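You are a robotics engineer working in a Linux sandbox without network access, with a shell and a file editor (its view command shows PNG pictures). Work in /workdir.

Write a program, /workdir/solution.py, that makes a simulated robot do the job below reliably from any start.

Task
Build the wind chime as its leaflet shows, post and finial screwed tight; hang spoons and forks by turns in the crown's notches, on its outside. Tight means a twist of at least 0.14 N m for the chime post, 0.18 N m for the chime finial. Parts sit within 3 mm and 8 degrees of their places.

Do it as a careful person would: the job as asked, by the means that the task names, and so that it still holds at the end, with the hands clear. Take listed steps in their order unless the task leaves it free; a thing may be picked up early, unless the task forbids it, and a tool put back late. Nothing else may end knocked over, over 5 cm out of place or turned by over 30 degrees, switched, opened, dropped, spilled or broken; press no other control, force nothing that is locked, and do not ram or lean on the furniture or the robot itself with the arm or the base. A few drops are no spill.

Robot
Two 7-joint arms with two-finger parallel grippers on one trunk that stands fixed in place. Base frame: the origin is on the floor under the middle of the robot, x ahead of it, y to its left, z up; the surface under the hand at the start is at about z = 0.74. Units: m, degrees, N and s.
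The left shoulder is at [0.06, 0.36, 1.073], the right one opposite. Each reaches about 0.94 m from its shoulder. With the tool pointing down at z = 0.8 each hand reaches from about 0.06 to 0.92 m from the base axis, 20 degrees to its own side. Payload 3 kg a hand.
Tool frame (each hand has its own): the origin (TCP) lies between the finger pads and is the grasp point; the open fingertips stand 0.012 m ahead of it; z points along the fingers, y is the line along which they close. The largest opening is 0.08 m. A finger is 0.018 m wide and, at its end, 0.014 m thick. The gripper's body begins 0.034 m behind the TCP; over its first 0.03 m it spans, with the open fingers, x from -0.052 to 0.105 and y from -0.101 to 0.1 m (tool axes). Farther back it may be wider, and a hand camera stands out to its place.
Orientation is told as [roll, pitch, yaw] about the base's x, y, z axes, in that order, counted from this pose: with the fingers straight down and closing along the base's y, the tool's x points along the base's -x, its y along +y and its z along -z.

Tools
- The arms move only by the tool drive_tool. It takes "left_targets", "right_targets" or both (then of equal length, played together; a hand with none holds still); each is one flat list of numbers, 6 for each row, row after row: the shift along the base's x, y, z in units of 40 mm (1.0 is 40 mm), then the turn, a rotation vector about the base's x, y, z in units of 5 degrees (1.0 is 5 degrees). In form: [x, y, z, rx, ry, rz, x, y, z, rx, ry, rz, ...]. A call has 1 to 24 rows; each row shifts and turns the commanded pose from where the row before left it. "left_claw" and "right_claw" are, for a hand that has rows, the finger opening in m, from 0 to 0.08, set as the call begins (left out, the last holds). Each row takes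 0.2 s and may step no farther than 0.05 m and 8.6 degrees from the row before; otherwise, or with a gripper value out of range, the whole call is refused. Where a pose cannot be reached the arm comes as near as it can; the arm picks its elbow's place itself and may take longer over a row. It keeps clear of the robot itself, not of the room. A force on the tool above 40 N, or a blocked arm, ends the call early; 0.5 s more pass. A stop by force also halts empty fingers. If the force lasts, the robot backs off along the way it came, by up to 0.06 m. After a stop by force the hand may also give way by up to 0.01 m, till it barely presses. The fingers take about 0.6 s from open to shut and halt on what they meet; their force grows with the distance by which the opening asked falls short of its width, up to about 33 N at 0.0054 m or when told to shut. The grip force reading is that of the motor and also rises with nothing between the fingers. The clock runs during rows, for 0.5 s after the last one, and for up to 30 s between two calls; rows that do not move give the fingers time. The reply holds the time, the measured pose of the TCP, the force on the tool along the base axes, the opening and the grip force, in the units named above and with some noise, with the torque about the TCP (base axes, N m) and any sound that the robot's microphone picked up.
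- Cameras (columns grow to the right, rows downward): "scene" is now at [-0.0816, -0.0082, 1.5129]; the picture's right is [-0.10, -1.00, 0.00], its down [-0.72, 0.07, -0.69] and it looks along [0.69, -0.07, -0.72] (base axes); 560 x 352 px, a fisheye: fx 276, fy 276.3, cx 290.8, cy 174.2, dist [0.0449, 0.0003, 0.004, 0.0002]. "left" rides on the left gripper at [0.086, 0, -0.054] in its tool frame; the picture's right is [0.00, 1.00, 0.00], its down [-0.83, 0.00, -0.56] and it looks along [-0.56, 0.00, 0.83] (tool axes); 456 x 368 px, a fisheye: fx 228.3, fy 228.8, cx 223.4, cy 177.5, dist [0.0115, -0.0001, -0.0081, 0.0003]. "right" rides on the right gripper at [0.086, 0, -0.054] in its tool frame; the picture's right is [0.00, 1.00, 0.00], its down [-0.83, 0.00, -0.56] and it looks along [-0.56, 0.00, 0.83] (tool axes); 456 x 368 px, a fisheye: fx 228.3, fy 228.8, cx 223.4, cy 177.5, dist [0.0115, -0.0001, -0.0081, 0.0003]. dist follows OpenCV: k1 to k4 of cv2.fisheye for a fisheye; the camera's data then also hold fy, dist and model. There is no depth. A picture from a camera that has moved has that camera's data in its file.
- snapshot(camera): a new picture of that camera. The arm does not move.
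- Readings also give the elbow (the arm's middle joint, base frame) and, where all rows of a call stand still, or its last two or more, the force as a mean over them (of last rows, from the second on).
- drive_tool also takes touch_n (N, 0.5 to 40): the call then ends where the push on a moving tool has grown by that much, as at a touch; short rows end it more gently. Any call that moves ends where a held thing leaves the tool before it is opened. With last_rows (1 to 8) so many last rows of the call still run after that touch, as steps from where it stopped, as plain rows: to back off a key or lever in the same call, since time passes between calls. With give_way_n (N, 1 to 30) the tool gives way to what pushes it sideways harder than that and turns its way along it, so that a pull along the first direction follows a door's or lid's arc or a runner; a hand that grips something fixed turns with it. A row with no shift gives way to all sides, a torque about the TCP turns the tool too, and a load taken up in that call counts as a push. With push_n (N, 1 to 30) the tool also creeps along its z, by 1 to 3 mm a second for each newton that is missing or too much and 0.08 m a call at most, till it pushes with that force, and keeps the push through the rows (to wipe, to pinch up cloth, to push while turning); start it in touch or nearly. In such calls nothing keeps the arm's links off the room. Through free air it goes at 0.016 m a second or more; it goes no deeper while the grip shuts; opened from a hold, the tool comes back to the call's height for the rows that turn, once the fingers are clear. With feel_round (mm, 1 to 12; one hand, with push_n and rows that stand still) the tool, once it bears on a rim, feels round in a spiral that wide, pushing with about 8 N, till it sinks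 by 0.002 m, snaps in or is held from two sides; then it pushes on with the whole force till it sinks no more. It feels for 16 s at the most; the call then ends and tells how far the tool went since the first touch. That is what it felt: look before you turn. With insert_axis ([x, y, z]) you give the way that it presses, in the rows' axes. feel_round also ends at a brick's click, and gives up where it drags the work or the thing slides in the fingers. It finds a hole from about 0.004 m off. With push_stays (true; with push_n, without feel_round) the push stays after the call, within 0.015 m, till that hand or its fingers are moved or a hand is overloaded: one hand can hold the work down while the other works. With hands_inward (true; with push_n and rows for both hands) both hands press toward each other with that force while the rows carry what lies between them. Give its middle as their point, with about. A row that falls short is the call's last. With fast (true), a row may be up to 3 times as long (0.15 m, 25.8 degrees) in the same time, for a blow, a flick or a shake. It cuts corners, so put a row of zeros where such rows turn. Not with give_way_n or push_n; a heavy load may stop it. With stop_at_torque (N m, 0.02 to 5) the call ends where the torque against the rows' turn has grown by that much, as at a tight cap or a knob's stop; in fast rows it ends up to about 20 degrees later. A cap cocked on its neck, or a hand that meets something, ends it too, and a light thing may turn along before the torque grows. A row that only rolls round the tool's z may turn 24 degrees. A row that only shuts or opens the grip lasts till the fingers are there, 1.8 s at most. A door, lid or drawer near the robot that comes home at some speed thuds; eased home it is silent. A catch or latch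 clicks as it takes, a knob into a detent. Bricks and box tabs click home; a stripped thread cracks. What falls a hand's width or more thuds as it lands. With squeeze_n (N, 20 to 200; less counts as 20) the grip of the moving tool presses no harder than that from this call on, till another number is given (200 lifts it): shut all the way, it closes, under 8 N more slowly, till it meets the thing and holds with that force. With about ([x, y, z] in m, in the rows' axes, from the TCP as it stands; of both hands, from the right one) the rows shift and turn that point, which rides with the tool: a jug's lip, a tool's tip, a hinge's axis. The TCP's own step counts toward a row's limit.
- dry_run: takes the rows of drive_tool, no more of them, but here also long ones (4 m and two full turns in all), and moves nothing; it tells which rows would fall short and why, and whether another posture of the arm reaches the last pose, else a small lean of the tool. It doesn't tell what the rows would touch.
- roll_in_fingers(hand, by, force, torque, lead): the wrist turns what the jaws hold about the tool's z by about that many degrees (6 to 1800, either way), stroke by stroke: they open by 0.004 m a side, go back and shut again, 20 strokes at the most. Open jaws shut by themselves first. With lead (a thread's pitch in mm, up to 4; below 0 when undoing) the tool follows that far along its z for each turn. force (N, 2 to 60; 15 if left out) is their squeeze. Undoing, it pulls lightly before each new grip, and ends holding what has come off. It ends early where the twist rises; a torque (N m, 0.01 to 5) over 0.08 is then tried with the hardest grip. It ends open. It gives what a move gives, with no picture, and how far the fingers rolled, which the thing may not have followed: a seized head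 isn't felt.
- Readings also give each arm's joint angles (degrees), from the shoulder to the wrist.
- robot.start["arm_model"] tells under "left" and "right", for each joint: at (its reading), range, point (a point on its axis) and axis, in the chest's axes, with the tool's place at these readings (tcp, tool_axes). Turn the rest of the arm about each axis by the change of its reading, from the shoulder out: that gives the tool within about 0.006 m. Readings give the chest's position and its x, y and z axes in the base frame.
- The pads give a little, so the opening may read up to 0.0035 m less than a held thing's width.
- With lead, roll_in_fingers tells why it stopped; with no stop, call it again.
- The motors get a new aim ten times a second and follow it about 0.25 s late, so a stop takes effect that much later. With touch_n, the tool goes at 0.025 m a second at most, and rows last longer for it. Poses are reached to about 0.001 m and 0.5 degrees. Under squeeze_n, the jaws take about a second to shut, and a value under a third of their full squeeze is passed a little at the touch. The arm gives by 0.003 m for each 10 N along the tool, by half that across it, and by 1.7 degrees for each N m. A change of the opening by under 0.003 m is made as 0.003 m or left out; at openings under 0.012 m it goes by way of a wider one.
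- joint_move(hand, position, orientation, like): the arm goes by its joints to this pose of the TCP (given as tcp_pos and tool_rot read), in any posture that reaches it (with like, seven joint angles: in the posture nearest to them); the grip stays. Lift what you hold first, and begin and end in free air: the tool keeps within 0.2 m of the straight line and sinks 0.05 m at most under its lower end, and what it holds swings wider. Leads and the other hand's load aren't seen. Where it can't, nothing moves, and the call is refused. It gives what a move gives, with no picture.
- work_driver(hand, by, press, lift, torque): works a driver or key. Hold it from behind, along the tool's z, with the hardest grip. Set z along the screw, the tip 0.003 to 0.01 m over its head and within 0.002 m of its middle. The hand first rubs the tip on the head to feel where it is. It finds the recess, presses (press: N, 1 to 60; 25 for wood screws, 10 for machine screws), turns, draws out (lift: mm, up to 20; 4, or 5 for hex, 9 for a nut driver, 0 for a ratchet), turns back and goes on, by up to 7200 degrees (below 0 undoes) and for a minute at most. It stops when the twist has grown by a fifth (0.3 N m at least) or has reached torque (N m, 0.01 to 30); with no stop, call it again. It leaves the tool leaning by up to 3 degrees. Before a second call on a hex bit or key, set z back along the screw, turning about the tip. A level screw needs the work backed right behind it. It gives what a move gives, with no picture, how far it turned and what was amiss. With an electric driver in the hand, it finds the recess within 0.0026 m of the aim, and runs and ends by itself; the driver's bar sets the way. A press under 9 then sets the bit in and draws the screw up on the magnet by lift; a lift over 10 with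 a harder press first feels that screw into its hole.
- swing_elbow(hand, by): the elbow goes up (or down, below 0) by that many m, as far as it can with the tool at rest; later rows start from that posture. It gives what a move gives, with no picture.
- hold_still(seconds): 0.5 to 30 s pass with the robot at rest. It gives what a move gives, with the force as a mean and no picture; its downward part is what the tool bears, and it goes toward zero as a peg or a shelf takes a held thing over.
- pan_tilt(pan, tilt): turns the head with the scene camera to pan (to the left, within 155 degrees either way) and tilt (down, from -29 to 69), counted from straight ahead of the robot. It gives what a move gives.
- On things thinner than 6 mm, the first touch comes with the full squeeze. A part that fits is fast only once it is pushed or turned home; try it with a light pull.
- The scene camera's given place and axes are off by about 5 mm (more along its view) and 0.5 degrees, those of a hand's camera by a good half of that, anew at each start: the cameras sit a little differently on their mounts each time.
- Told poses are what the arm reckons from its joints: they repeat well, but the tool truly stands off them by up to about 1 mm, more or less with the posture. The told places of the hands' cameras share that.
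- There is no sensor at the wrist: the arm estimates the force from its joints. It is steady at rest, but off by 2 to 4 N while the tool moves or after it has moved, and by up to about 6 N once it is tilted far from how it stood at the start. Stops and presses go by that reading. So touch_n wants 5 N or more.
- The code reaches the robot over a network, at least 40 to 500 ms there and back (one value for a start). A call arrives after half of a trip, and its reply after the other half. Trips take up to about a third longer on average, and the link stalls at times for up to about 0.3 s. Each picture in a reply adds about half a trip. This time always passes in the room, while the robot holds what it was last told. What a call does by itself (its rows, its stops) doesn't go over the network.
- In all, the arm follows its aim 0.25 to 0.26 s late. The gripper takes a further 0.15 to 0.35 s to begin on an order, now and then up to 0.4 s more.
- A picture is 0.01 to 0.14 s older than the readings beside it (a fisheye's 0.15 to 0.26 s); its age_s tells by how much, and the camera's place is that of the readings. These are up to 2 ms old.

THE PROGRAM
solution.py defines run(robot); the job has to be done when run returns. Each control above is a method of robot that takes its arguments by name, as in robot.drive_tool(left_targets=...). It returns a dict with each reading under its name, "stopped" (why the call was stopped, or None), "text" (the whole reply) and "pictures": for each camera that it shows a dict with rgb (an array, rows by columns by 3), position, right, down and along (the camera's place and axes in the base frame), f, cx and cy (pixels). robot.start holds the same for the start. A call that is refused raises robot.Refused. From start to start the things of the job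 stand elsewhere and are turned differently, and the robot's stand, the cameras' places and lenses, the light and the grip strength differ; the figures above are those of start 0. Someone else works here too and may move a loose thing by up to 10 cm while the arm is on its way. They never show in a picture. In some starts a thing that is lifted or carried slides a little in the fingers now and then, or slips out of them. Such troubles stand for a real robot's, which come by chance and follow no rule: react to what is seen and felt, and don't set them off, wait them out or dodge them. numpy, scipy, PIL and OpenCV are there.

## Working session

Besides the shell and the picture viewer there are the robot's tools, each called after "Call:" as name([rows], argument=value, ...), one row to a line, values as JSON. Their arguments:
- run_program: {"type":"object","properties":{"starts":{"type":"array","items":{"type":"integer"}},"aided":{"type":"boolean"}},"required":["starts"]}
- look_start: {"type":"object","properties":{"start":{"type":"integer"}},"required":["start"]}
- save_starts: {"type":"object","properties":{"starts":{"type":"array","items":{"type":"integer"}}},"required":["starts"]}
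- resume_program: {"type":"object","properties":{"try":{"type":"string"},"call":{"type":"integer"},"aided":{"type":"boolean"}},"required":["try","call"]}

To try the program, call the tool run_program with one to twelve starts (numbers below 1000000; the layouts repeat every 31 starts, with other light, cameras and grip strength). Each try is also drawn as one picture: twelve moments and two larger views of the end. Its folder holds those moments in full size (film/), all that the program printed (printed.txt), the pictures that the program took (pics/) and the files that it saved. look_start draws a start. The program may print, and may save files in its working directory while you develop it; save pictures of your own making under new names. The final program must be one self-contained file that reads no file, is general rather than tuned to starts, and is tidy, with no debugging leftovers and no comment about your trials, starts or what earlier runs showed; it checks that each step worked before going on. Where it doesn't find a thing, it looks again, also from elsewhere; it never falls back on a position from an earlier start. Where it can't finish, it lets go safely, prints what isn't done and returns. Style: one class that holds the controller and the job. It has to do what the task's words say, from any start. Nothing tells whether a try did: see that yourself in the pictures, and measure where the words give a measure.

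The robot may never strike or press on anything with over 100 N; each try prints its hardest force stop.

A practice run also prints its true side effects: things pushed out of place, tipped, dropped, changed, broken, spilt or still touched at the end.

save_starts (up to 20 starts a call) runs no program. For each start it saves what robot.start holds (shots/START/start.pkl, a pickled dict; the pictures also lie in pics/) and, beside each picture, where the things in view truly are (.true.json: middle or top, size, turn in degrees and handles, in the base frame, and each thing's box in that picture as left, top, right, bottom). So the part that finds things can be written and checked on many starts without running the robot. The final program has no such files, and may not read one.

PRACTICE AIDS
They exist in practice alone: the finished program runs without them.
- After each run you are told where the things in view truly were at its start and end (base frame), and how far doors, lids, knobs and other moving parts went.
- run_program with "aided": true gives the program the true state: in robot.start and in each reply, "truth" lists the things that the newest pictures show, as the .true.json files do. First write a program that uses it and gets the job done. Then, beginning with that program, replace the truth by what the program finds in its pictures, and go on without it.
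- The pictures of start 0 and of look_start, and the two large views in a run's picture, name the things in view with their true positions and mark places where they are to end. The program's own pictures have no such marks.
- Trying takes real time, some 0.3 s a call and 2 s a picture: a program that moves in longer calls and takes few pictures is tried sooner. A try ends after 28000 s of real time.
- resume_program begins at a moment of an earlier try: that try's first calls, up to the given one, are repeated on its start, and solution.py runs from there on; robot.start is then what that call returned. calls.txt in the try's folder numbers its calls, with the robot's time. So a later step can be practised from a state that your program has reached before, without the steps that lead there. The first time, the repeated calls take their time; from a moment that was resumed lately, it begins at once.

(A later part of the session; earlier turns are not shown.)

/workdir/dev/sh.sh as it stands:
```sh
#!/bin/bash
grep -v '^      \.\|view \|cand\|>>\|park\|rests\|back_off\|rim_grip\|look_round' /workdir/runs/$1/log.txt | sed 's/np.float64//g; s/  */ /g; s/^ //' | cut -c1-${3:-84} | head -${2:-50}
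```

Call:
run_program(starts=[130,132,125,129], aided=true)

```text
start 130: the program ran to its end; ended at 222 s after 108 calls; force stops 4, the hardest at 64 N; side effects: chime spoon0 is still touched; chime rails is still touched; picture: runs/071_start130/film.png
truly, at the start (base frame, m): chime foot middle [0.772, -0.114, 0.757], turned 113.0 degrees; clapper disc middle [0.594, 0.221, 0.756], turned -23.0 degrees; copper tube middle [0.775, 0.215, 0.783], turned -90.0 degrees; chime bead middle [0.645, 0.321, 0.75], turned -67.0 degrees; copper crown middle [0.8, 0.09, 0.757], turned -90.0 degrees; chime bead middle [0.681, 0.142, 0.758], turned -108.0 degrees; chime dome middle [0.67, 0.065, 0.761], turned -90.0 degrees; chime spoon middle [0.675, -0.307, 0.831], turned -64.0 degrees; chime fork middle [0.759, -0.298, 0.831], turned -64.0 degrees; chime spoon middle [0.698, -0.356, 0.831], turned -64.0 degrees; chime fork middle [0.783, -0.347, 0.831], turned -64.0 degrees; chime spoon middle [0.722, -0.405, 0.831], turned -64.0 degrees; chime fork middle [0.806, -0.396, 0.831], turned -64.0 degrees; chime spoon middle [0.745, -0.454, 0.831], turned -64.0 degrees; chime fork middle [0.829, -0.444, 0.831], turned -64.0 degrees; chime post middle [0.845, 0.215, 0.864], turned -90.0 degrees
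truly, at the end (base frame, m): chime foot middle [0.772, -0.114, 0.757], turned 113.0 degrees; clapper disc middle [0.594, 0.221, 0.756], turned -23.0 degrees; copper tube middle [0.775, 0.215, 0.783], turned -90.0 degrees; chime bead middle [0.645, 0.321, 0.75], turned -67.0 degrees; copper crown middle [0.8, 0.09, 0.757], turned -90.0 degrees; chime bead middle [0.681, 0.142, 0.758], turned -108.0 degrees; chime dome middle [0.67, 0.065, 0.761], turned -90.0 degrees; chime spoon middle [0.594, -0.336, 0.824], turned 89.0 degrees; chime fork middle [0.516, -0.32, 0.836], turned 81.0 degrees; chime spoon middle [0.597, -0.306, 0.836], turned 86.0 degrees; chime fork middle [0.524, -0.266, 0.836], turned 83.0 degrees; chime spoon middle [0.605, -0.259, 0.831], turned 82.0 degrees; chime fork middle [0.53, -0.22, 0.831], turned 83.0 degrees; chime spoon middle [0.613, -0.206, 0.831], turned 82.0 degrees; chime fork middle [0.538, -0.167, 0.831], turned 82.0 degrees; chime post middle [0.845, 0.215, 0.864], turned -90.0 degrees
Trouble? found spoon 1 [ 0.651 -0.308  0.817] [ 25. -18.] 1.08
Trouble: the right hand met something
Trouble: 'spoon 1'
Trouble: 'spoon 1'
Trouble? result spoon 1 False held 38
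^^^^^^^^^^^^^^^^^^
  File "solution.py", line 960, in drive
    raise RuntimeError(f"the {hand} hand met something")
RuntimeError: the right hand met something

END cpu 52

start 132: the program ran to its end; ended at 236 s after 107 calls; force stops 3, the hardest at 69 N; side effects: chime spoon0 is still touched; chime rails is still touched; picture: runs/071_start132/film.png
truly, at the start (base frame, m): chime foot middle [0.771, -0.024, 0.757], turned -60.0 degrees; clapper disc middle [0.592, 0.292, 0.756], turned 14.0 degrees; copper tube middle [0.775, 0.315, 0.783], turned -90.0 degrees; chime bead middle [0.688, 0.401, 0.75], turned 133.0 degrees; copper crown middle [0.8, 0.19, 0.757], turned -90.0 degrees; chime bead middle [0.618, 0.428, 0.75], turned 60.0 degrees; chime dome middle [0.67, 0.165, 0.761], turned -90.0 degrees; chime spoon middle [0.733, -0.225, 0.831], turned -109.0 degrees; chime fork middle [0.799, -0.277, 0.831], turned -109.0 degrees; chime spoon middle [0.715, -0.276, 0.831], turned -109.0 degrees; chime fork middle [0.782, -0.328, 0.831], turned -109.0 degrees; chime spoon middle [0.698, -0.327, 0.831], turned -109.0 degrees; chime fork middle [0.764, -0.379, 0.831], turned -109.0 degrees; chime spoon middle [0.68, -0.378, 0.831], turned -109.0 degrees; chime fork middle [0.746, -0.43, 0.831], turned -109.0 degrees; chime post middle [0.845, 0.315, 0.864], turned -90.0 degrees
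truly, at the end (base frame, m): chime foot middle [0.771, -0.024, 0.757], turned -60.0 degrees; clapper disc middle [0.592, 0.292, 0.756], turned 14.0 degrees; copper tube middle [0.775, 0.315, 0.783], turned -90.0 degrees; chime bead middle [0.688, 0.401, 0.75], turned 133.0 degrees; copper crown middle [0.8, 0.19, 0.757], turned -90.0 degrees; chime bead middle [0.618, 0.428, 0.75], turned 60.0 degrees; chime dome middle [0.67, 0.165, 0.761], turned -90.0 degrees; chime spoon middle [0.606, -0.257, 0.808], turned -98.0 degrees; chime fork middle [0.683, -0.266, 0.831], turned -93.0 degrees; chime spoon middle [0.599, -0.328, 0.837], turned -105.0 degrees; chime fork middle [0.68, -0.32, 0.831], turned -93.0 degrees; chime spoon middle [0.596, -0.34, 0.831], turned -93.0 degrees; chime fork middle [0.674, -0.373, 0.831], turned -93.0 degrees; chime spoon middle [0.592, -0.394, 0.831], turned -94.0 degrees; chime fork middle [0.671, -0.427, 0.831], turned -94.0 degrees; chime post middle [0.845, 0.315, 0.864], turned -90.0 degrees
Trouble? found spoon 1 [ 0.716 -0.209  0.815] [-18. -17.] 1.16
Trouble: the spoon 1 has turned in the fingers
Trouble: 'spoon 1'
Trouble: 'spoon 1'
Trouble? result spoon 1 False held 37
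^^^^^^^^^^^^^^^^^^
  File "solution.py", line 960, in drive
    raise RuntimeError(f"the {hand} hand met something")
RuntimeError: the right hand met something

END cpu 48

start 125: the program ran to its end; ended at 482 s after 240 calls; force stops 0; side effects: chime rails tipped; chime finial on the floor; chime rails on the floor; chime spoon0 on the floor; chime fork0 on the floor; chime spoon1 on the floor; picture: runs/071_start125/film.png
truly, at the start (base frame, m): chime foot middle [0.782, -0.082, 0.757], turned -112.0 degrees; clapper disc middle [0.64, 0.245, 0.756], turned -90.0 degrees; copper tube middle [0.775, 0.265, 0.783], turned -90.0 degrees; chime bead middle [0.601, 0.356, 0.75], turned -62.0 degrees; copper crown middle [0.8, 0.14, 0.757], turned -90.0 degrees; chime bead middle [0.558, 0.167, 0.75], turned -101.0 degrees; chime dome middle [0.67, 0.115, 0.761], turned -90.0 degrees; chime spoon middle [0.66, -0.266, 0.831], turned -84.0 degrees; chime fork middle [0.743, -0.285, 0.831], turned -84.0 degrees; chime spoon middle [0.666, -0.319, 0.831], turned -84.0 degrees; chime fork middle [0.748, -0.339, 0.831], turned -84.0 degrees; chime spoon middle [0.671, -0.373, 0.831], turned -84.0 degrees; chime fork middle [0.754, -0.392, 0.831], turned -84.0 degrees; chime spoon middle [0.677, -0.427, 0.831], turned -84.0 degrees; chime fork middle [0.76, -0.446, 0.831], turned -84.0 degrees; chime post middle [0.845, 0.265, 0.864], turned -90.0 degrees
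truly, at the end (base frame, m): chime foot middle [0.782, -0.082, 0.757], turned -112.0 degrees; clapper disc middle [0.64, 0.245, 0.756], turned -90.0 degrees; copper tube middle [0.775, 0.265, 0.783], turned -90.0 degrees; chime bead middle [0.601, 0.356, 0.75], turned -62.0 degrees; copper crown middle [0.801, 0.14, 0.757], turned -90.0 degrees; chime bead middle [0.558, 0.167, 0.75], turned -101.0 degrees; chime dome middle [0.67, 0.115, 0.761], turned -90.0 degrees; chime spoon middle [0.252, -0.154, 0.005], turned 0.0 degrees; chime fork middle [0.292, -0.359, 0.005], turned -177.0 degrees; chime spoon middle [0.339, -0.164, 0.005], turned 104.0 degrees; chime fork middle [0.282, -0.367, 0.006], turned 26.0 degrees; chime spoon middle [0.298, 0.004, 0.005], turned 126.0 degrees; chime fork middle [0.291, -0.407, 0.006], turned -61.0 degrees; chime spoon middle [0.181, -0.212, 0.005], turned 114.0 degrees; chime fork middle [0.397, -0.429, 0.007], turned 16.0 degrees; chime post middle [0.845, 0.265, 0.864], turned -90.0 degrees
Trouble? found spoon 1 [ 0.644 -0.289  0.819] [  5. -15.] 1.12
Trouble: the right arm fell short
Trouble? found spoon 1 [0.792 0.123 0.758] [ 69. -92.] 0.69
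Trouble: the left hand misses the spoon 1
Trouble: 'spoon 1'
Trouble? result spoon 1 False [0.792 0.123 0.758] 117
^^^^^^^^^^^^
  File "solution.py", line 1495, in grasp
    raise RuntimeError(f"the {name} could not be grasped")
RuntimeError: the fork 1 could not be grasped

END cpu 113

start 129: the program ran to its end; ended at 259 s after 120 calls; force stops 4, the hardest at 61 N; side effects: chime spoon0 is still touched; picture: runs/071_start129/film.png
truly, at the start (base frame, m): chime foot middle [0.763, -0.027, 0.757], turned 87.0 degrees; clapper disc middle [0.596, 0.314, 0.756], turned -95.0 degrees; copper tube middle [0.772, 0.337, 0.783], turned -75.0 degrees; chime bead middle [0.672, 0.237, 0.758], turned 16.0 degrees; copper crown middle [0.827, 0.222, 0.757], turned -75.0 degrees; chime bead middle [0.716, 0.298, 0.758], turned -102.0 degrees; chime dome middle [0.708, 0.165, 0.761], turned -75.0 degrees; chime spoon middle [0.715, -0.178, 0.831], turned -95.0 degrees; chime fork middle [0.793, -0.212, 0.831], turned -95.0 degrees; chime spoon middle [0.711, -0.231, 0.831], turned -95.0 degrees; chime fork middle [0.788, -0.266, 0.831], turned -95.0 degrees; chime spoon middle [0.706, -0.285, 0.831], turned -95.0 degrees; chime fork middle [0.783, -0.32, 0.831], turned -95.0 degrees; chime spoon middle [0.701, -0.339, 0.831], turned -95.0 degrees; chime fork middle [0.779, -0.374, 0.831], turned -95.0 degrees; chime post middle [0.839, 0.355, 0.864], turned -75.0 degrees
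truly, at the end (base frame, m): chime foot middle [0.67, -0.038, 0.757], turned 86.0 degrees; clapper disc middle [0.596, 0.314, 0.756], turned -95.0 degrees; copper tube middle [0.772, 0.337, 0.783], turned -75.0 degrees; chime bead middle [0.672, 0.237, 0.758], turned 16.0 degrees; copper crown middle [0.827, 0.222, 0.757], turned -75.0 degrees; chime bead middle [0.716, 0.298, 0.758], turned -102.0 degrees; chime dome middle [0.708, 0.165, 0.761], turned -75.0 degrees; chime spoon middle [0.598, -0.315, 0.822], turned -82.0 degrees; chime fork middle [0.667, -0.322, 0.831], turned -88.0 degrees; chime spoon middle [0.587, -0.343, 0.831], turned -93.0 degrees; chime fork middle [0.665, -0.376, 0.831], turned -91.0 degrees; chime spoon middle [0.584, -0.397, 0.831], turned -93.0 degrees; chime fork middle [0.662, -0.43, 0.831], turned -93.0 degrees; chime spoon middle [0.58, -0.451, 0.831], turned -94.0 degrees; chime fork middle [0.658, -0.484, 0.831], turned -88.0 degrees; chime post middle [0.839, 0.355, 0.864], turned -75.0 degrees
Trouble? found spoon 1 [ 0.694 -0.167  0.814] [  1. -19.] 1.01
Trouble: the right hand met something
Trouble: 'spoon 1'
Trouble: 'spoon 1'
Trouble? result spoon 1 False held 39
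^^^^^^^^^^^^^^^^^^
  File "solution.py", line 960, in drive
    raise RuntimeError(f"the {hand} hand met something")
RuntimeError: the right hand met something

END cpu 52
```

```bash
cd /workdir; cat dev/x13.py; for s in 130 132 125 129; do echo == $s; dev/sh.sh 071_start$s 40 200; done
```

```text
def _script(c):
    c.survey(); c.study_foot('right'); h = 'right'
    odd = int(c.things['rack']['place'][1] * 1e4) % 2
    for name, y in (('spoon 1', 0.075 if odd else 0.105), ('fork 1', 0.112 if odd else 0.05)):
        rack = c.things['rack']; c.grasp(h, name, lambda p: c.piece_grip(name, p)); c.racked.discard(name)
        yaw = c.attitude(h)[0]
        c.shift(h, 0.016 * UP, pace=0.004); c.shift(h, -0.018 * heading(yaw), pace=0.005)
        x = (-0.04 if 'spoon' in name else 0.04) - (0.022 if y > 0.08 else 0.016)
        att = (yaw, righting_lean(c.held[h]) - (10 if 'fork' in name else 8))
        for z in (0.175, 0.158 if y > 0.08 else 0.149): c.move(h, rack['place'] + rack['axes'] @ (x, y, z), att, c.held[h]['place'])
        c.release(h); c.shift(h, 0.05 * UP)
        c.things[name]['laid'] = True; c.lost.append((h, name)); n0 = _LOG['n']; ok = False
        for again in range(3):
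            try:
                c.recover() if again else c.find_lost()
                p = c.things[name]; print('Trouble? found', name, middle_of(p).round(3), np.round(attitude_along(p)), round(p['merit'], 2))
                c.pick_up(name); ok = True; break
            except (RuntimeError, ValueError, LookupError, c.robot.Refused) as e:
                print('Trouble:', e)
                if not isinstance(e, RuntimeError): print(_tb.format_exc())
                if _LOG['n'] - n0 > 130: break
        print('Trouble? result', name, ok, 'held' if h in c.held else middle_of(c.things[name]).round(3), _LOG['n'] - n0)
        c.lost.clear()
        if h in c.held: c.put_down(h, c.things['foot']['place']); c.lost.clear()
        c.recover()
== 130
#0 survey
#21 calibrate left (crown,foot,tube)
mount left [ 86.55 -2.18 -56.64] [0.61, 0.7, 0.65] [0.8 0.0902 0.7474]
#38 calibrate right (foot,rack)
mount right [ 85.32 1.62 -48.67] [0.65, 0.43] [ 0.7723 -0.1139 0.74 ]
wall -0.7149999999999999
#41 study_foot right
#52 calibrate right (foot)
mount right [ 84.1 1.42 -50.73] [0.56] [ 0.7719 -0.1141 0.74 ]
#52 grasp right spoon 1 .
#52 close_in right spoon 1 .
#52 study spoon 1 right
close spoon 1 [ 0.6698 -0.3101 0.8975] [0. 0.004 1. ] 0.64
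close spoon 1 [ 0.6714 -0.3092 0.8954] [0.006 0.005 1. ] 0.61
close spoon 1 [ 0.6706 -0.3094 0.8977] [0.003 0.003 1. ] 0.59
#60 shut right spoon 1
#65 release right
#67 find_lost
#67 search right spoon 1
#67 find_fallen spoon 1
#74 fallen_pieces spoon 1 [0.6422, -0.3118, 0.74] 0.2
guess [ 0.6508 -0.3084 0.8166] 0.99 ((26.72727133773344), (-18.199459384811128))
#74 look_at_piece .
#83 fallen_pieces spoon 1 [0.6508, -0.3084, 0.8166] 0.04
fallen [(array([ 0.6506, -0.3083, 0.8165]), (1.08), ((25.203700295440896), (-17.553893617413237)))]
guess [ 0.7472 -0.3021 0.8207] 0.7 ((24.033727895269436), (-10.534156464412295))
guess [ 0.7965 -0.4833 0.7543] 0.62 ((-237.12919273010252), (93.43993560158206))
Trouble? found spoon 1 [ 0.651 -0.308 0.817] [ 25. -18.] 1.08
#83 pick_up spoon 1
#83 fetch spoon 1 [0.7719, -0.1141, 0.74]
#83 pinch_ways spoon 1
pinch right (array([ 0. , 0. , -0.016]), 0.014) 0.055231698242741545 [ 0.6649 -0.3018 0.8661] ((75.2037002954409), 12)
#89 raise_elbow right
#92 shut right spoon 1
#93 draw_out right
#95 put_down right [0.7719, -0.1141, 0.74]
#98 raise_elbow right
Trouble: the right hand met something
#99 recover
#100 put_down right [0.7719, -0.1141, 0.74]
== 132
#0 survey
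#21 calibrate left (crown,foot,tube)
mount left [ 82.04 -3.39 -54.87] [0.67, 0.73, 0.66] [0.8009 0.1892 0.7477]
#38 calibrate right (foot,rack)
mount right [ 85.12 0.94 -51.7 ] [0.73, 0.46] [ 0.7702 -0.0241 0.7398]
wall -0.5899999999999997
#41 study_foot right
#52 calibrate right (foot)
mount right [ 83.12 1.02 -54.38] [0.66] [ 0.7709 -0.0247 0.74 ]
#52 grasp right spoon 1 .
#52 close_in right spoon 1 .
#52 study spoon 1 right
close spoon 1 [ 0.7283 -0.2236 0.8985] [ 0.012 -0.003 1. ] 0.53
close spoon 1 [ 0.7284 -0.2234 0.8987] [ 0.011 -0.004 1. ] 0.52
close spoon 1 [ 0.7278 -0.2231 0.8995] [ 0.007 -0.001 1. ] 0.53
#60 shut right spoon 1
#65 release right
#67 find_lost
#67 search right spoon 1
#67 find_fallen spoon 1
#75 fallen_pieces spoon 1 [0.7065, -0.2051, 0.74] 0.2
guess [ 0.7253 -0.2123 0.8104] 0.91 ((-198.28574454722707), (9.01788476010033))
#75 look_at_piece .
#83 fallen_pieces spoon 1 [0.7253, -0.2123, 0.8104] 0.04
fallen [(array([ 0.7158, -0.2086, 0.8151]), (1.16), ((-17.757492553506523), (-17.025417519869503)))]
guess [ 0.7358 -0.4265 0.821 ] 0.85 ((-21.52756553446234), (-13.65171245957325))
guess [ 0.7906 -0.4324 0.7633] 0.85 ((-67.74621718209748), (72.08050758553328))
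Trouble? found spoon 1 [ 0.716 -0.209 0.815] [-18. -17.] 1.16
#83 pick_up spoon 1
#83 fetch spoon 1 [0.7709, -0.0247, 0.74]
#83 pinch_ways spoon 1
pinch right (array([ 0. , 0. , -0.016]), 0.014) 0.055231698242741545 [ 0.7303 -0.2132 0.8648] ((32.24250744649348), 12)
#89 raise_elbow right
#92 shut right spoon 1
#93 draw_out right
#95 put_down right [0.7709, -0.0247, 0.74]
Trouble: the spoon 1 has turned in the fingers
#98 recover
#99 put_down right [0.7709, -0.0247, 0.74]
#100 raise_elbow right
== 125
#0 survey
#21 calibrate left (crown,foot,tube)
mount left [ 83.99 2.24 -54.57] [0.7, 0.75, 0.69] [0.7997 0.14 0.7475]
#38 calibrate right (foot,rack)
mount right [ 87.64 -1.46 -51.3 ] [0.64, 0.42] [ 0.7811 -0.0816 0.7397]
wall -0.6399999999999998
#41 study_foot right
#52 calibrate right (foot)
mount right [ 85.97 -0.82 -54.01] [0.58] [ 0.781 -0.0823 0.7397]
#52 grasp right spoon 1 .
#52 close_in right spoon 1 .
#52 study spoon 1 right
close spoon 1 [ 0.6549 -0.2654 0.8974] [0.014 0. 1. ] 0.59
close spoon 1 [ 0.6571 -0.2655 0.8946] [ 0.024 -0. 1. ] 0.57
close spoon 1 [ 0.6567 -0.2657 0.8966] [0.025 0. 1. ] 0.56
#63 shut right spoon 1
#68 release right
#70 find_lost
#70 search right spoon 1
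#70 find_fallen spoon 1
#77 fallen_pieces spoon 1 [0.6361, -0.2866, 0.74] 0.2
guess [ 0.6458 -0.2872 0.8176] 0.8 ((4.060105701365316), (-16.06431667730833))
#77 look_at_piece .
#86 fallen_pieces spoon 1 [0.6458, -0.2872, 0.8176] 0.04
fallen [(array([ 0.644 , -0.2886, 0.8188]), (1.12), ((5.427910900842178), (-14.848668816251367)))]
guess [ 0.7218 -0.4147 0.7639] 0.76 ((-84.6523389209502), (-94.28825712022736))
guess [ 0.6921 -0.5141 0.7657] 0.67 ((-66.87644276284972), (61.21670117761031))
Trouble? found spoon 1 [ 0.644 -0.289 0.819] [ 5. -15.] 1.12
#86 pick_up spoon 1
#86 fetch spoon 1 [0.781, -0.0823, 0.7397]
#86 pinch_ways spoon 1
pinch right (array([ 0. , 0. , -0.016]), 0.014) 0.04537949541184294 [ 0.6598 -0.2898 0.8691] ((-34.57208909915782), 6)
#92 raise_elbow right
#94 shut right spoon 1
#95 draw_out right
#97 put_down right [0.781, -0.0823, 0.7397]
#100 raise_elbow right
Trouble: the right arm fell short
#102 recover
#103 put_down right [0.781, -0.0823, 0.7397]
== 129
#0 survey
#21 calibrate left (crown,foot,tube)
mount left [ 86.95 1.83 -53.68] [0.7, 0.77, 0.72] [0.8269 0.223 0.7475]
#38 calibrate right (foot,rack)
mount right [ 90.21 0.6 -50.24] [0.7, 0.49] [ 0.7628 -0.0265 0.7403]
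wall -0.5949999999999998
#41 study_foot right
#53 calibrate right (foot)
mount right [ 89.55 0.84 -50.03] [0.1] [ 0.763 -0.0259 0.74 ]
#53 search right foot
#61 grasp right spoon 1 .
#61 close_in right spoon 1 .
#61 study spoon 1 right
close spoon 1 [ 0.7072 -0.1759 0.8974] [-0.001 -0.001 1. ] 0.56
close spoon 1 [ 0.7077 -0.176 0.8969] [-0. -0.001 1. ] 0.59
close spoon 1 [ 0.708 -0.176 0.8968] [ 0.003 -0.001 1. ] 0.6
#71 shut right spoon 1
#76 release right
#78 find_lost
#78 search right spoon 1
#78 find_fallen spoon 1
#85 fallen_pieces spoon 1 [0.6835, -0.164, 0.74] 0.2
guess [ 0.6992 -0.1686 0.8152] 0.84 ((-8.20336474839732), (-15.228746558283515))
#85 look_at_piece .
#94 fallen_pieces spoon 1 [0.6992, -0.1686, 0.8152] 0.04
fallen [(array([ 0.6935, -0.1667, 0.8144]), (1.01), ((0.7084006790216364), (-19.17090751027698)))]
guess [ 0.8326 -0.3827 0.7581] 0.8 ((-240.6631714655183), (75.80708768110124))
guess [ 0.7777 -0.2658 0.8194] 0.8 ((-11.370706228108673), (-13.544401225529803))
Trouble? found spoon 1 [ 0.694 -0.167 0.814] [ 1. -19.] 1.01
#94 pick_up spoon 1
#94 fetch spoon 1 [0.6684, -0.0378, 0.7379]
#94 pinch_ways spoon 1
pinch right (array([ 0. , 0. , -0.016]), 0.014) 0.04537949541184294 [ 0.7106 -0.1691 0.8635] ((40.708400679021636), 6)
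#100 raise_elbow right
#103 shut right spoon 1
#104 draw_out right
#106 put_down right [0.6684, -0.0378, 0.7379]
#108 raise_elbow right
Trouble: the right hand met something
#109 recover
```

```bash
cd /workdir; grep -n "def " src/f_job.py; wc -l src/*.py
```

```text
4:    def in_hand(self, hand):
7:    def note_held(self, hand, thing):
15:    def holds(self, hand, thing):
18:    def check_grip(self, hand):
31:    def let_go(self, hand):
40:    def release(self, hand):
45:    def close_in(self, hand, name, plan):
73:    def shut(self, hand, name):
79:    def grasp(self, hand, name, plan):
96:    def check_held(self, hand, least=0.0):
104:    def free_ground(self, plates=("board", "rack")):
115:    def put_down(self, hand, chime):
128:        def lies_well(laid):
162:    def draw_out(self, hand):
167:        def merit(way):
174:    def rail_grip(self, way):
181:    def sight_rack(self):
189:    def slide_rack(self, place):
216:    def clear_rack(self, name):
230:    def return_rack(self):
239:    def pinch_ways(self, name):
250:    def fetch(self, name, chime):
281:    def part_grip(self, thing, ignore, leans=(0,)):
293:    def aside_grip(self, thing, ignore):
302:    def make_room(self, name, plan, chime):
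314:    def rim_grip(self, thing):
324:    def turn_over(self, name, chime):
336:    def lay_aside(self, name, chime):
348:    def spot_margins(self):
359:    def slide_foot(self, spot):
361:        def plan(foot):
386:    def chime_in_place(self, view):
396:    def study_foot(self, hand):
412:    def clear_way(self, spot):
423:    def place_foot(self):
443:    def take_part(self, name, height):
450:        def plan(thing, ignore=(name,)):
472:    def carry_near(self, hand, attitude):
477:    def upright(self, yaw):
481:    def sight_tip(self, yaw, height, length):
486:        def hidden(tcp):
507:    def peck(self, tip, attitude, level, offsets):
525:    def thread(self, name, height, length):
533:    def set_on_thread(self, name, height, length):
545:    def build_in(self, name):
552:    def find_on_post(self, hand, name):
576:    def stack_part(self, name):
596:    def lower_aslant(self, name, lowest, yaw):
614:    def straddle(self, height):
624:    def roll(self, name, degrees, **options):
632:    def fit_post(self):
641:    def tighten_post(self):
652:        def room(first):
686:    def post_gap(self, view):
694:    def fit_finial(self):
712:    def finial_gap(self):
722:    def count_notches(self):
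730:    def hung_at(self, name):
737:    def piece_grip(self, name, piece):
752:    def pick_up(self, name):
761:    def unhook(self, name):
775:    def hand_over(self, giver, taker, attitude):
800:    def regrip(self):
813:    def held_lengthwise(self):
818:    def facing(self, piece):
824:    def face_hook(self, goal, out, rise, aside=0.0):
831:    def carry_round(self, goal):
842:    def sight_notch(self, name):
863:    def hook_on(self, goal):
882:    def seen_hanging(self, name, goal):
895:    def hang(self, name):
919:    def find_hanging(self, name):
930:    def find_lost(self):
943:    def back_off(self, hand):
957:    def recover(self):
970:    def leave_off(self):
985:    def attempt(self, step, *arguments):
998:    def run(self):
1012:def run(robot):
    54 src/a_head.py
   372 src/b_see.py
   121 src/c_shapes.py
   336 src/d_room.py
   518 src/e_robot.py
  1013 src/f_job.py
  2414 total
```

```bash
cd /workdir; sed -n 1,347p src/f_job.py
```

```text
    # ------------------------------------------------------------ taking hold and letting go

    def in_hand(self, hand):
        return carried(self.held[hand], *self.pose(hand))

    def note_held(self, hand, thing):
        """Keeps how a thing lies in the hand; the fingers have centred it."""
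        tcp, tool = self.pose(hand)
        held = dict(without(thing, "fallen", "laid"), place=(thing["place"] - tcp) @ tool, axes=tool.T @ thing["axes"])
        held["axes"] = turn(np.cross(held["axes"][:, 2], (0, 1, 0)), -np.degrees(held["axes"][1, 2])) @ held["axes"]
        held["place"] = (grasp_point(thing) - tcp) @ tool * (1, 0, 1) - grasp_point(held) + held["place"]
        self.held[hand] = held

    def holds(self, hand, thing):
        return self.width(hand) > EMPTY and abs(self.width(hand) + 0.001 - grip_of(thing)[1]) < 0.0035

    def check_grip(self, hand):
        """Notices when a held thing has left the fingers or has turned in them."""
        held = self.held.get(hand)
        if held is None or self.holds(hand, held):
            return
        self.reading = self.robot.hold_still(seconds=1.0)
        off_chime = "foot" in self.things and apart(self.pose(hand)[0], self.things["foot"]["place"]) > 0.03
        if self.width(hand) > EMPTY and off_chime:
            held["grip"] = grip_of(held)[0], self.width(hand) + 0.001
            raise RuntimeError(f"the {held['name']} has turned in the fingers")
        self.lost.append((hand, self.let_go(hand)))
        raise RuntimeError(f"the {held['name']} slipped out of the fingers")

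    def let_go(self, hand):
        """Counts the held thing among the others again; gives its name."""
        thing = self.in_hand(hand)
        if thing.pop("views", None):
            self.doubtful.add("finial")
        del self.held[hand]
        self.things[thing["name"]] = without(thing, "grip")
        return thing["name"]

    def release(self, hand):
        name = self.let_go(hand)
        self.fingers(hand, self.width(hand) + 0.014)
        return name

    def close_in(self, hand, name, plan):
        """Brings the open fingers round a thing, watching it; tells whether they got there."""
        self.study(name, hand)
        if self.askew(hand) > 35:
            self.park(hand)
        thing, views = self.things[name], []
        grip = plan(thing)
        if grip is None:
            return False
        self.hover(hand, grasp_point(thing) + grip[1] + 0.075 * UP, grip[0], 0.08)
        if "fallen" in thing:
            self.raise_elbow(hand)
        for rise in (0.03, 0, None):
            views.append(self.look(hand))
            thing = self.follow(views, thing)
            print("  close", name, thing["place"].round(4), thing["axes"][:, 2].round(3), round(thing["support"], 2))  # DEV
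            if thing["support"] < (0.27 if "fallen" in thing else 0.35):
                break
            self.note(name, self.grounded(thing))
            place = grasp_point(self.things[name]) + grip[1]
            if rise is None:
                return self.settle(hand, place, pace=0.002)
            options = dict(pace=0.005, touch_n=10 if rise else 7) if rise == 0 or "fallen" in thing else {}
            if not self.move(hand, place + rise * UP, grip[0], width=opening_for(thing), **options):
                break
        self.shift(hand, 0.04 * UP)
        return False

    def shut(self, hand, name):
        """Shuts the fingers; round a lying spoon or fork they first go down till they touch."""
        if name in SLOTS and self.pose(hand)[0][2] < TABLE + 0.03:
            self.shift(hand, -0.006 * UP, pace=0.0006, touch_n=5)
        self.fingers(hand, 0)

    def grasp(self, hand, name, plan):
        """Shuts the fingers on a thing; `plan` gives the grip for the thing as it was last seen."""
        for _ in range(3):
            if self.close_in(hand, name, plan):
                self.shut(hand, name)
                thing = self.things[name]
                if "fallen" in thing and 0.005 < self.width(hand) < 0.01:  # the handle narrows
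                    thing = dict(thing, grip=(grip_of(thing)[0], self.width(hand) + 0.001))
                if self.holds(hand, thing):
                    del self.things[name]
                    self.note_held(hand, dict(thing, name=name))
                    return
                self.fingers(hand, opening_for(thing))
                self.shift(hand, 0.04 * UP)
            self.search(hand, name)
        raise RuntimeError(f"the {name} could not be grasped")

    def check_held(self, hand, least=0.0):
        """Sees how the held thing has slid or pivoted in the fingers; a change under `least` does not count."""
        before, (tcp, tool) = self.in_hand(hand), self.pose(hand)
        thing = held_pose([self.look(hand)], before)
        print("  held", ((thing["place"] - before["place"]) * 1000).round(1), rotation_vector(thing["axes"] @ before["axes"].T).round(1), round(thing["support"], 2))  # DEV
        if thing["support"] > 0.35 and np.linalg.norm(thing["place"] - before["place"]) >= least:
            self.held[hand] = dict(thing, place=(thing["place"] - tcp) @ tool, axes=tool.T @ thing["axes"])

    def free_ground(self, plates=("board", "rack")):
        """A grid on the table, and how far from each place the cloth reaches that the plates leave bare."""
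        grid = ground_grid((0.42, self.wall + 0.02), (0.96, 0.6), GRID) + TABLE * UP
        cloth, seen = colour_plan(self.views["left"] + self.views["right"], "cloth", grid)
        free = ndimage.binary_fill_holes(ndimage.median_filter(cloth > 0.3 * seen, 3))
        for place, radius in self.vacated:
            free |= np.linalg.norm(grid - place, axis=-1) < radius
        for name in plates:
            free &= inside(self.things[name], grid) < 0
        return grid, ndimage.distance_transform_edt(np.pad(free, 1))[1:-1, 1:-1] * GRID

    def put_down(self, hand, chime):
        """Sets what a hand holds on a free patch away from the chime, fit to be taken up again."""
        held = self.held[hand]
        name, lean = held["name"], laying_lean(held, self.attitude(hand)[1])
        (grid, cloth), others = self.free_ground(), spatial.cKDTree(self.obstacles(["board"])[:, :2])
        ground = np.maximum(cloth, inside(self.things["board"], grid))
        spots = grid[::3, ::3].reshape(-1, 3)
        free = np.min([ground[::3, ::3].ravel(), others.query(spots[:, :2])[0],
                       np.linalg.norm(spots - chime, axis=1) / 2 - 0.06,
                       0.8 - np.linalg.norm((spots - self.shoulder[hand])[:, :2], axis=1)], axis=0)
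        lowest = (surface(held) @ stance(0, lean).T)[:, 2].min()
        loose = [other for other in ("post", *STACK) if other not in self.built]

        def lies_well(laid):
            points = surface(laid)[:, :2]
            if others.query(points)[0].min() < 0.005:
                return False
            if name in SLOTS:
                return (level_at(grid, ground, points).min() > 0.005
                        and self.piece_grip(name, dict(without(laid, "grip"), fallen=True)))
            if "grip" in laid or stands(laid):
                return True
            later = self.part_grip(laid, loose)
            return later and not self.bends_back("left", grasp_point(laid), stance(*later[0]))

        merit = np.minimum(free, 0.07) - 0.05 * np.linalg.norm(spots - self.pose(hand)[0], axis=1)
        for spot in spots[np.argsort(-merit)[:400:5]]:
            place = at_height(spot, self.floor(spot) - lowest + 0.002)
            options = [way for way in self.all_round(hand, place, [lean])[4::2]
                       if not self.bends_back(hand, place, stance(*way))
                       and lies_well(carried(held, place, stance(*way)))]
            grip = self.best_grip(hand, [place], hand_boxes(opening_for(held)), options)
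            if grip:
                self.hover(hand, place + 0.14 * UP, grip[0])
                self.raise_elbow(hand)
                self.hover(hand, place + 0.03 * UP, grip[0])
                self.move(hand, place + 0.004 * UP, grip[0], pace=0.004, touch_n=8)
                self.shift(hand, -0.008 * UP, pace=0.001, touch_n=5)
                if name in SLOTS:
                    self.shift(hand, 0.002 * UP)
                self.things[self.release(hand)]["laid"] = True
                if "grip" in held or name in SLOTS:
                    self.lost.append((hand, name))
                self.shift(hand, 0.04 * UP)
                return
        raise RuntimeError(f"there is no room to set down the {name}")

    def draw_out(self, hand):
        """Lifts a held thing a little and draws it out from under whatever is over it."""
        self.shift(hand, 0.012 * UP, pace=0.004)
        (tcp, tool), boxes, points = self.pose(hand), self.boxes(hand, self.width(hand)), self.obstacles()

        def merit(way):
            room = min(self.headroom(hand, boxes, tcp + way, tool, points),
                       *(self.room(hand, boxes, tcp + share * way, tool, points) for share in (0.3, 0.5, 0.75)))
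            return min(room, 0.008) * self.reaches(hand, tcp + way + 0.1 * UP, tool) - 0.02 * np.linalg.norm(way)

        self.shift(hand, max((far * heading(a) for far in (0, 0.03, 0.06, 0.1) for a in range(0, 360, 20)), key=merit))

    def rail_grip(self, way):
        """A grip of the right hand in which it can slide the rack by its rail."""
        rack = self.things["rack"]
        start = rack["place"] + rack["axes"] @ RAIL
        options = [(bearing(rack["axes"][:, 0]) + aside, lean) for aside in (-90, 90) for lean in (0, 8, -8)]
        return self.best_grip("right", [start, start + way], hand_boxes(0.02), options, ["rack", *self.racked])

    def sight_rack(self):
        """Fits the rack anew from above its rail; tells whether it is about where it was."""
        rack = relocate([self.look("right")], self.things["rack"], 4, 0.1, 0, 3, spins=(0, -5, 5))
        print("  rack", ((rack["place"] - self.things["rack"]["place"]) * 1000).round(1), round(bearing(rack["axes"][:, 0]), 1), round(rack["support"], 2))  # DEV
        if rack["support"] > 0.35:
            self.note("rack", rack)
        return rack["support"] > 0.35

    def slide_rack(self, place):
        """Slides the rack to a place, with all that hangs on it."""
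        hand, rack = "right", self.things["rack"]
        grip = self.rail_grip(place - rack["place"])
        if grip is None:
            raise RuntimeError("the rack's rail is out of reach")
        for other in SIDE:
            self.park(other)
        self.lost.append((hand, "rack"))
        self.hover(hand, rack["place"] + rack["axes"] @ RAIL + 0.07 * UP, grip[0], 0.08)
        if not self.sight_rack():
            raise RuntimeError("the rack is not where it was")
        rack = self.things["rack"]
        rail = rack["place"] + rack["axes"] @ RAIL
        self.move(hand, rail + 0.04 * UP, width=0.02)
        if not self.settle(hand, rail, pace=0.004, touch_n=7):
            raise RuntimeError("something is in the way of the rack's rail")
        self.fingers(hand, 0)
        self.shift(hand, at_height(place - rack["place"], 0), pace=0.004, touch_n=15)
        self.note("rack", dict(rack, place=rack["place"] + at_height(self.pose(hand)[0] - rail, 0)))
        self.fingers(hand, 0.02)
        self.shift(hand, 0.07 * UP)
        self.fingers(hand, 0.08)
        if self.sight_rack():
            self.lost.pop()
        self.find_lost()

    def clear_rack(self, name):
        """Slides the rack away from a thing that has fallen near it, if there is room; tells whether it did."""
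        rack, points, (grid, cloth) = self.things["rack"], surface(self.things[name]), self.free_ground(["board"])
        ways = [far * heading(a) for far in (0.11, 0.08, 0.05) for a in range(-150, -29, 10)]
        ways = [way for way in ways if level_at(grid, cloth, surface(rack) + way).min() > 0.005]
        for way in sorted(ways, key=lambda way: inside(rack, points - way).mean()):
            if -0.15 < inside(rack, points).mean() > inside(rack, points - way).mean() + 0.02 and self.rail_grip(way):
                self.rack_home = rack["place"]
                self.misses[name] = 0
                self.lost.append(("right" if name in SLOTS else "left", name))
                self.slide_rack(rack["place"] + way)
                return True
        return False

    def return_rack(self):
        """Slides the rack back if it has been slid aside."""
        for _ in range(3):
            if self.rack_home is None or apart(self.things["rack"]["place"], self.rack_home) < 0.012:
                self.rack_home = None
                return
            self.slide_rack(self.rack_home)
        raise RuntimeError("the rack does not go back")

    def pinch_ways(self, name):
        """The ways in which either hand can get its fingers round a fallen thing: hand, grip, opening, pose."""
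        thing, hands = self.things[name], sorted(SIDE, reverse=name in SLOTS)
        for hand, (grip, opening, yaws) in itertools.product(hands, pinches(thing)):
            place = grasp_point(dict(thing, grip=grip))
            place[2] = max(place[2], self.floor(place) + 0.0055)
            options = list(itertools.product(yaws, range(-42, 25, 6)))
            way = self.best_grip(hand, [place], hand_boxes(opening), options, [name], True)
            if way:
                yield hand, grip, opening, place + way[1], way[0]

    def fetch(self, name, chime):
        """Pinches a fallen thing that is hemmed in and lays it on a free patch; after a miss it tries another way."""
        ways = list(itertools.islice(self.pinch_ways(name), self.misses[name] + 1))
        if len(ways) <= self.misses[name] and self.rack_home is None and self.clear_rack(name):
            return
        if not ways:
            self.lost.append(("right" if name in SLOTS else "left", name))
            raise RuntimeError(f"the {name} is out of reach")
        hand, grip, opening, place, attitude = ways[-1]
        print("  pinch", hand, grip, opening, place, attitude)  # DEV
        out = -stance(*attitude)[:, 2]
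        self.misses[name] += 1
        for other in SIDE:
            self.park(other)
        self.lost.append((hand, name))
        self.hover(hand, place + 0.14 * out, attitude, opening)
        self.move(hand, place + 0.14 * out)
        self.raise_elbow(hand)
        self.move(hand, place + 0.03 * out, pace=0.02)
        self.settle(hand, place, pace=0.004, touch_n=7)
        self.shut(hand, name)
        if self.width(hand) < EMPTY:
            raise RuntimeError(f"the {hand} hand misses the {name}")
        self.lost.pop()
        self.note_held(hand, dict(self.things.pop(name), name=name, grip=(grip[0], self.width(hand) + 0.001)))
        self.draw_out(hand)
        self.put_down(hand, chime)
        self.misses[name] = 0
        self.park(hand)
        self.find_lost()

    def part_grip(self, thing, ignore, leans=(0,)):
        """A grip of the left hand in which a standing, tipped or lying part can be held upright."""
        options = self.all_round("left", thing["place"], leans)
        if thing["kind"] == "crown":
            options = [(yaw + wrap(bearing(thing["axes"][:, 0]) + 22.5 - yaw, 45), lean) for yaw, lean in options]
        if not stands(thing):
            toward, tilt = bearing(thing["axes"][:, 2]), np.degrees(np.arccos(thing["axes"][2, 2]))
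            options = [(toward + 180 * k, max(lean - tilt * (-1) ** k, -46))
                       for k in range(-2, 3) for lean in (leans if tilt < 45 else [44])
                       if -56 < lean - tilt * (-1) ** k < 40]
        return self.best_grip("left", [grasp_point(thing)], hand_boxes(opening_for(thing)), options, ignore)

    def aside_grip(self, thing, ignore):
        """A grip of the left hand in which a part can be set down again, standing or lying level."""
        options = self.all_round("left", thing["place"], (0, 10, 20))
        if not stands(thing):
            droop = -np.degrees(np.arcsin(thing["axes"][2, 2]))
            options = [(bearing(thing["axes"][:, 2]) + 180 * k, lean) for k in range(-2, 3)
                       for lean in range(-36, 25, 6) if -40 < lean + droop * (-1) ** k < 18]
        return self.best_grip("left", [grasp_point(thing)], hand_boxes(opening_for(thing)), options, ignore)

    def make_room(self, name, plan, chime):
        """Lays aside another part if that is in the way of a grip; tells whether the grip can be had."""
        self.study(name)
        thing = self.things[name]
        if plan(thing, [name]):
            return True
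        for other in reversed(STACK):
            if other not in self.built and plan(thing, [name, other]):
                self.lay_aside(other, chime)
                return True
        return False

    def rim_grip(self, thing):
        """A grip of the right hand on the rim of an overturned part; notes with the part where that is."""
        for grip, yaws in rim_grips(thing):
            held, options = dict(thing, grip=grip), itertools.product(yaws, (0, 12, -12, 24, -24))
            way = self.best_grip("right", [grasp_point(held)], hand_boxes(opening_for(held)), options, [thing["kind"]])
            if way:
                thing["grip"] = grip
                return way
        return None

    def turn_over(self, name, chime):
        """Lifts an overturned part by its rim with the right hand; the left takes its hub and sets it down upright."""
        self.park("left")
        self.grasp("right", name, self.rim_grip)
        self.draw_out("right")
        slant = righting_lean(self.held["right"])
        lean = (abs(slant) - 22) / 2
        self.travel("right", MEETING + 0.05 * UP, (ACROSS, lean) if slant > 0 else (ACROSS - 180, -lean))
        self.hand_over("right", "left", (ACROSS - 180, lean))
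        self.park("right")
        self.put_down("left", chime)

    def lay_aside(self, name, chime):
        self.study(name)
        if self.rim_grip(self.things[name]):
            return self.turn_over(name, chime)
        if overturned(self.things[name]) or not self.aside_grip(self.things[name], [name]):
            return self.fetch(name, chime)
        self.grasp("left", name, lambda thing: self.aside_grip(thing, [name]))
        self.shift("left", 0.03 * UP)
        self.put_down("left", chime)

    # ------------------------------------------------------------ the foot
```

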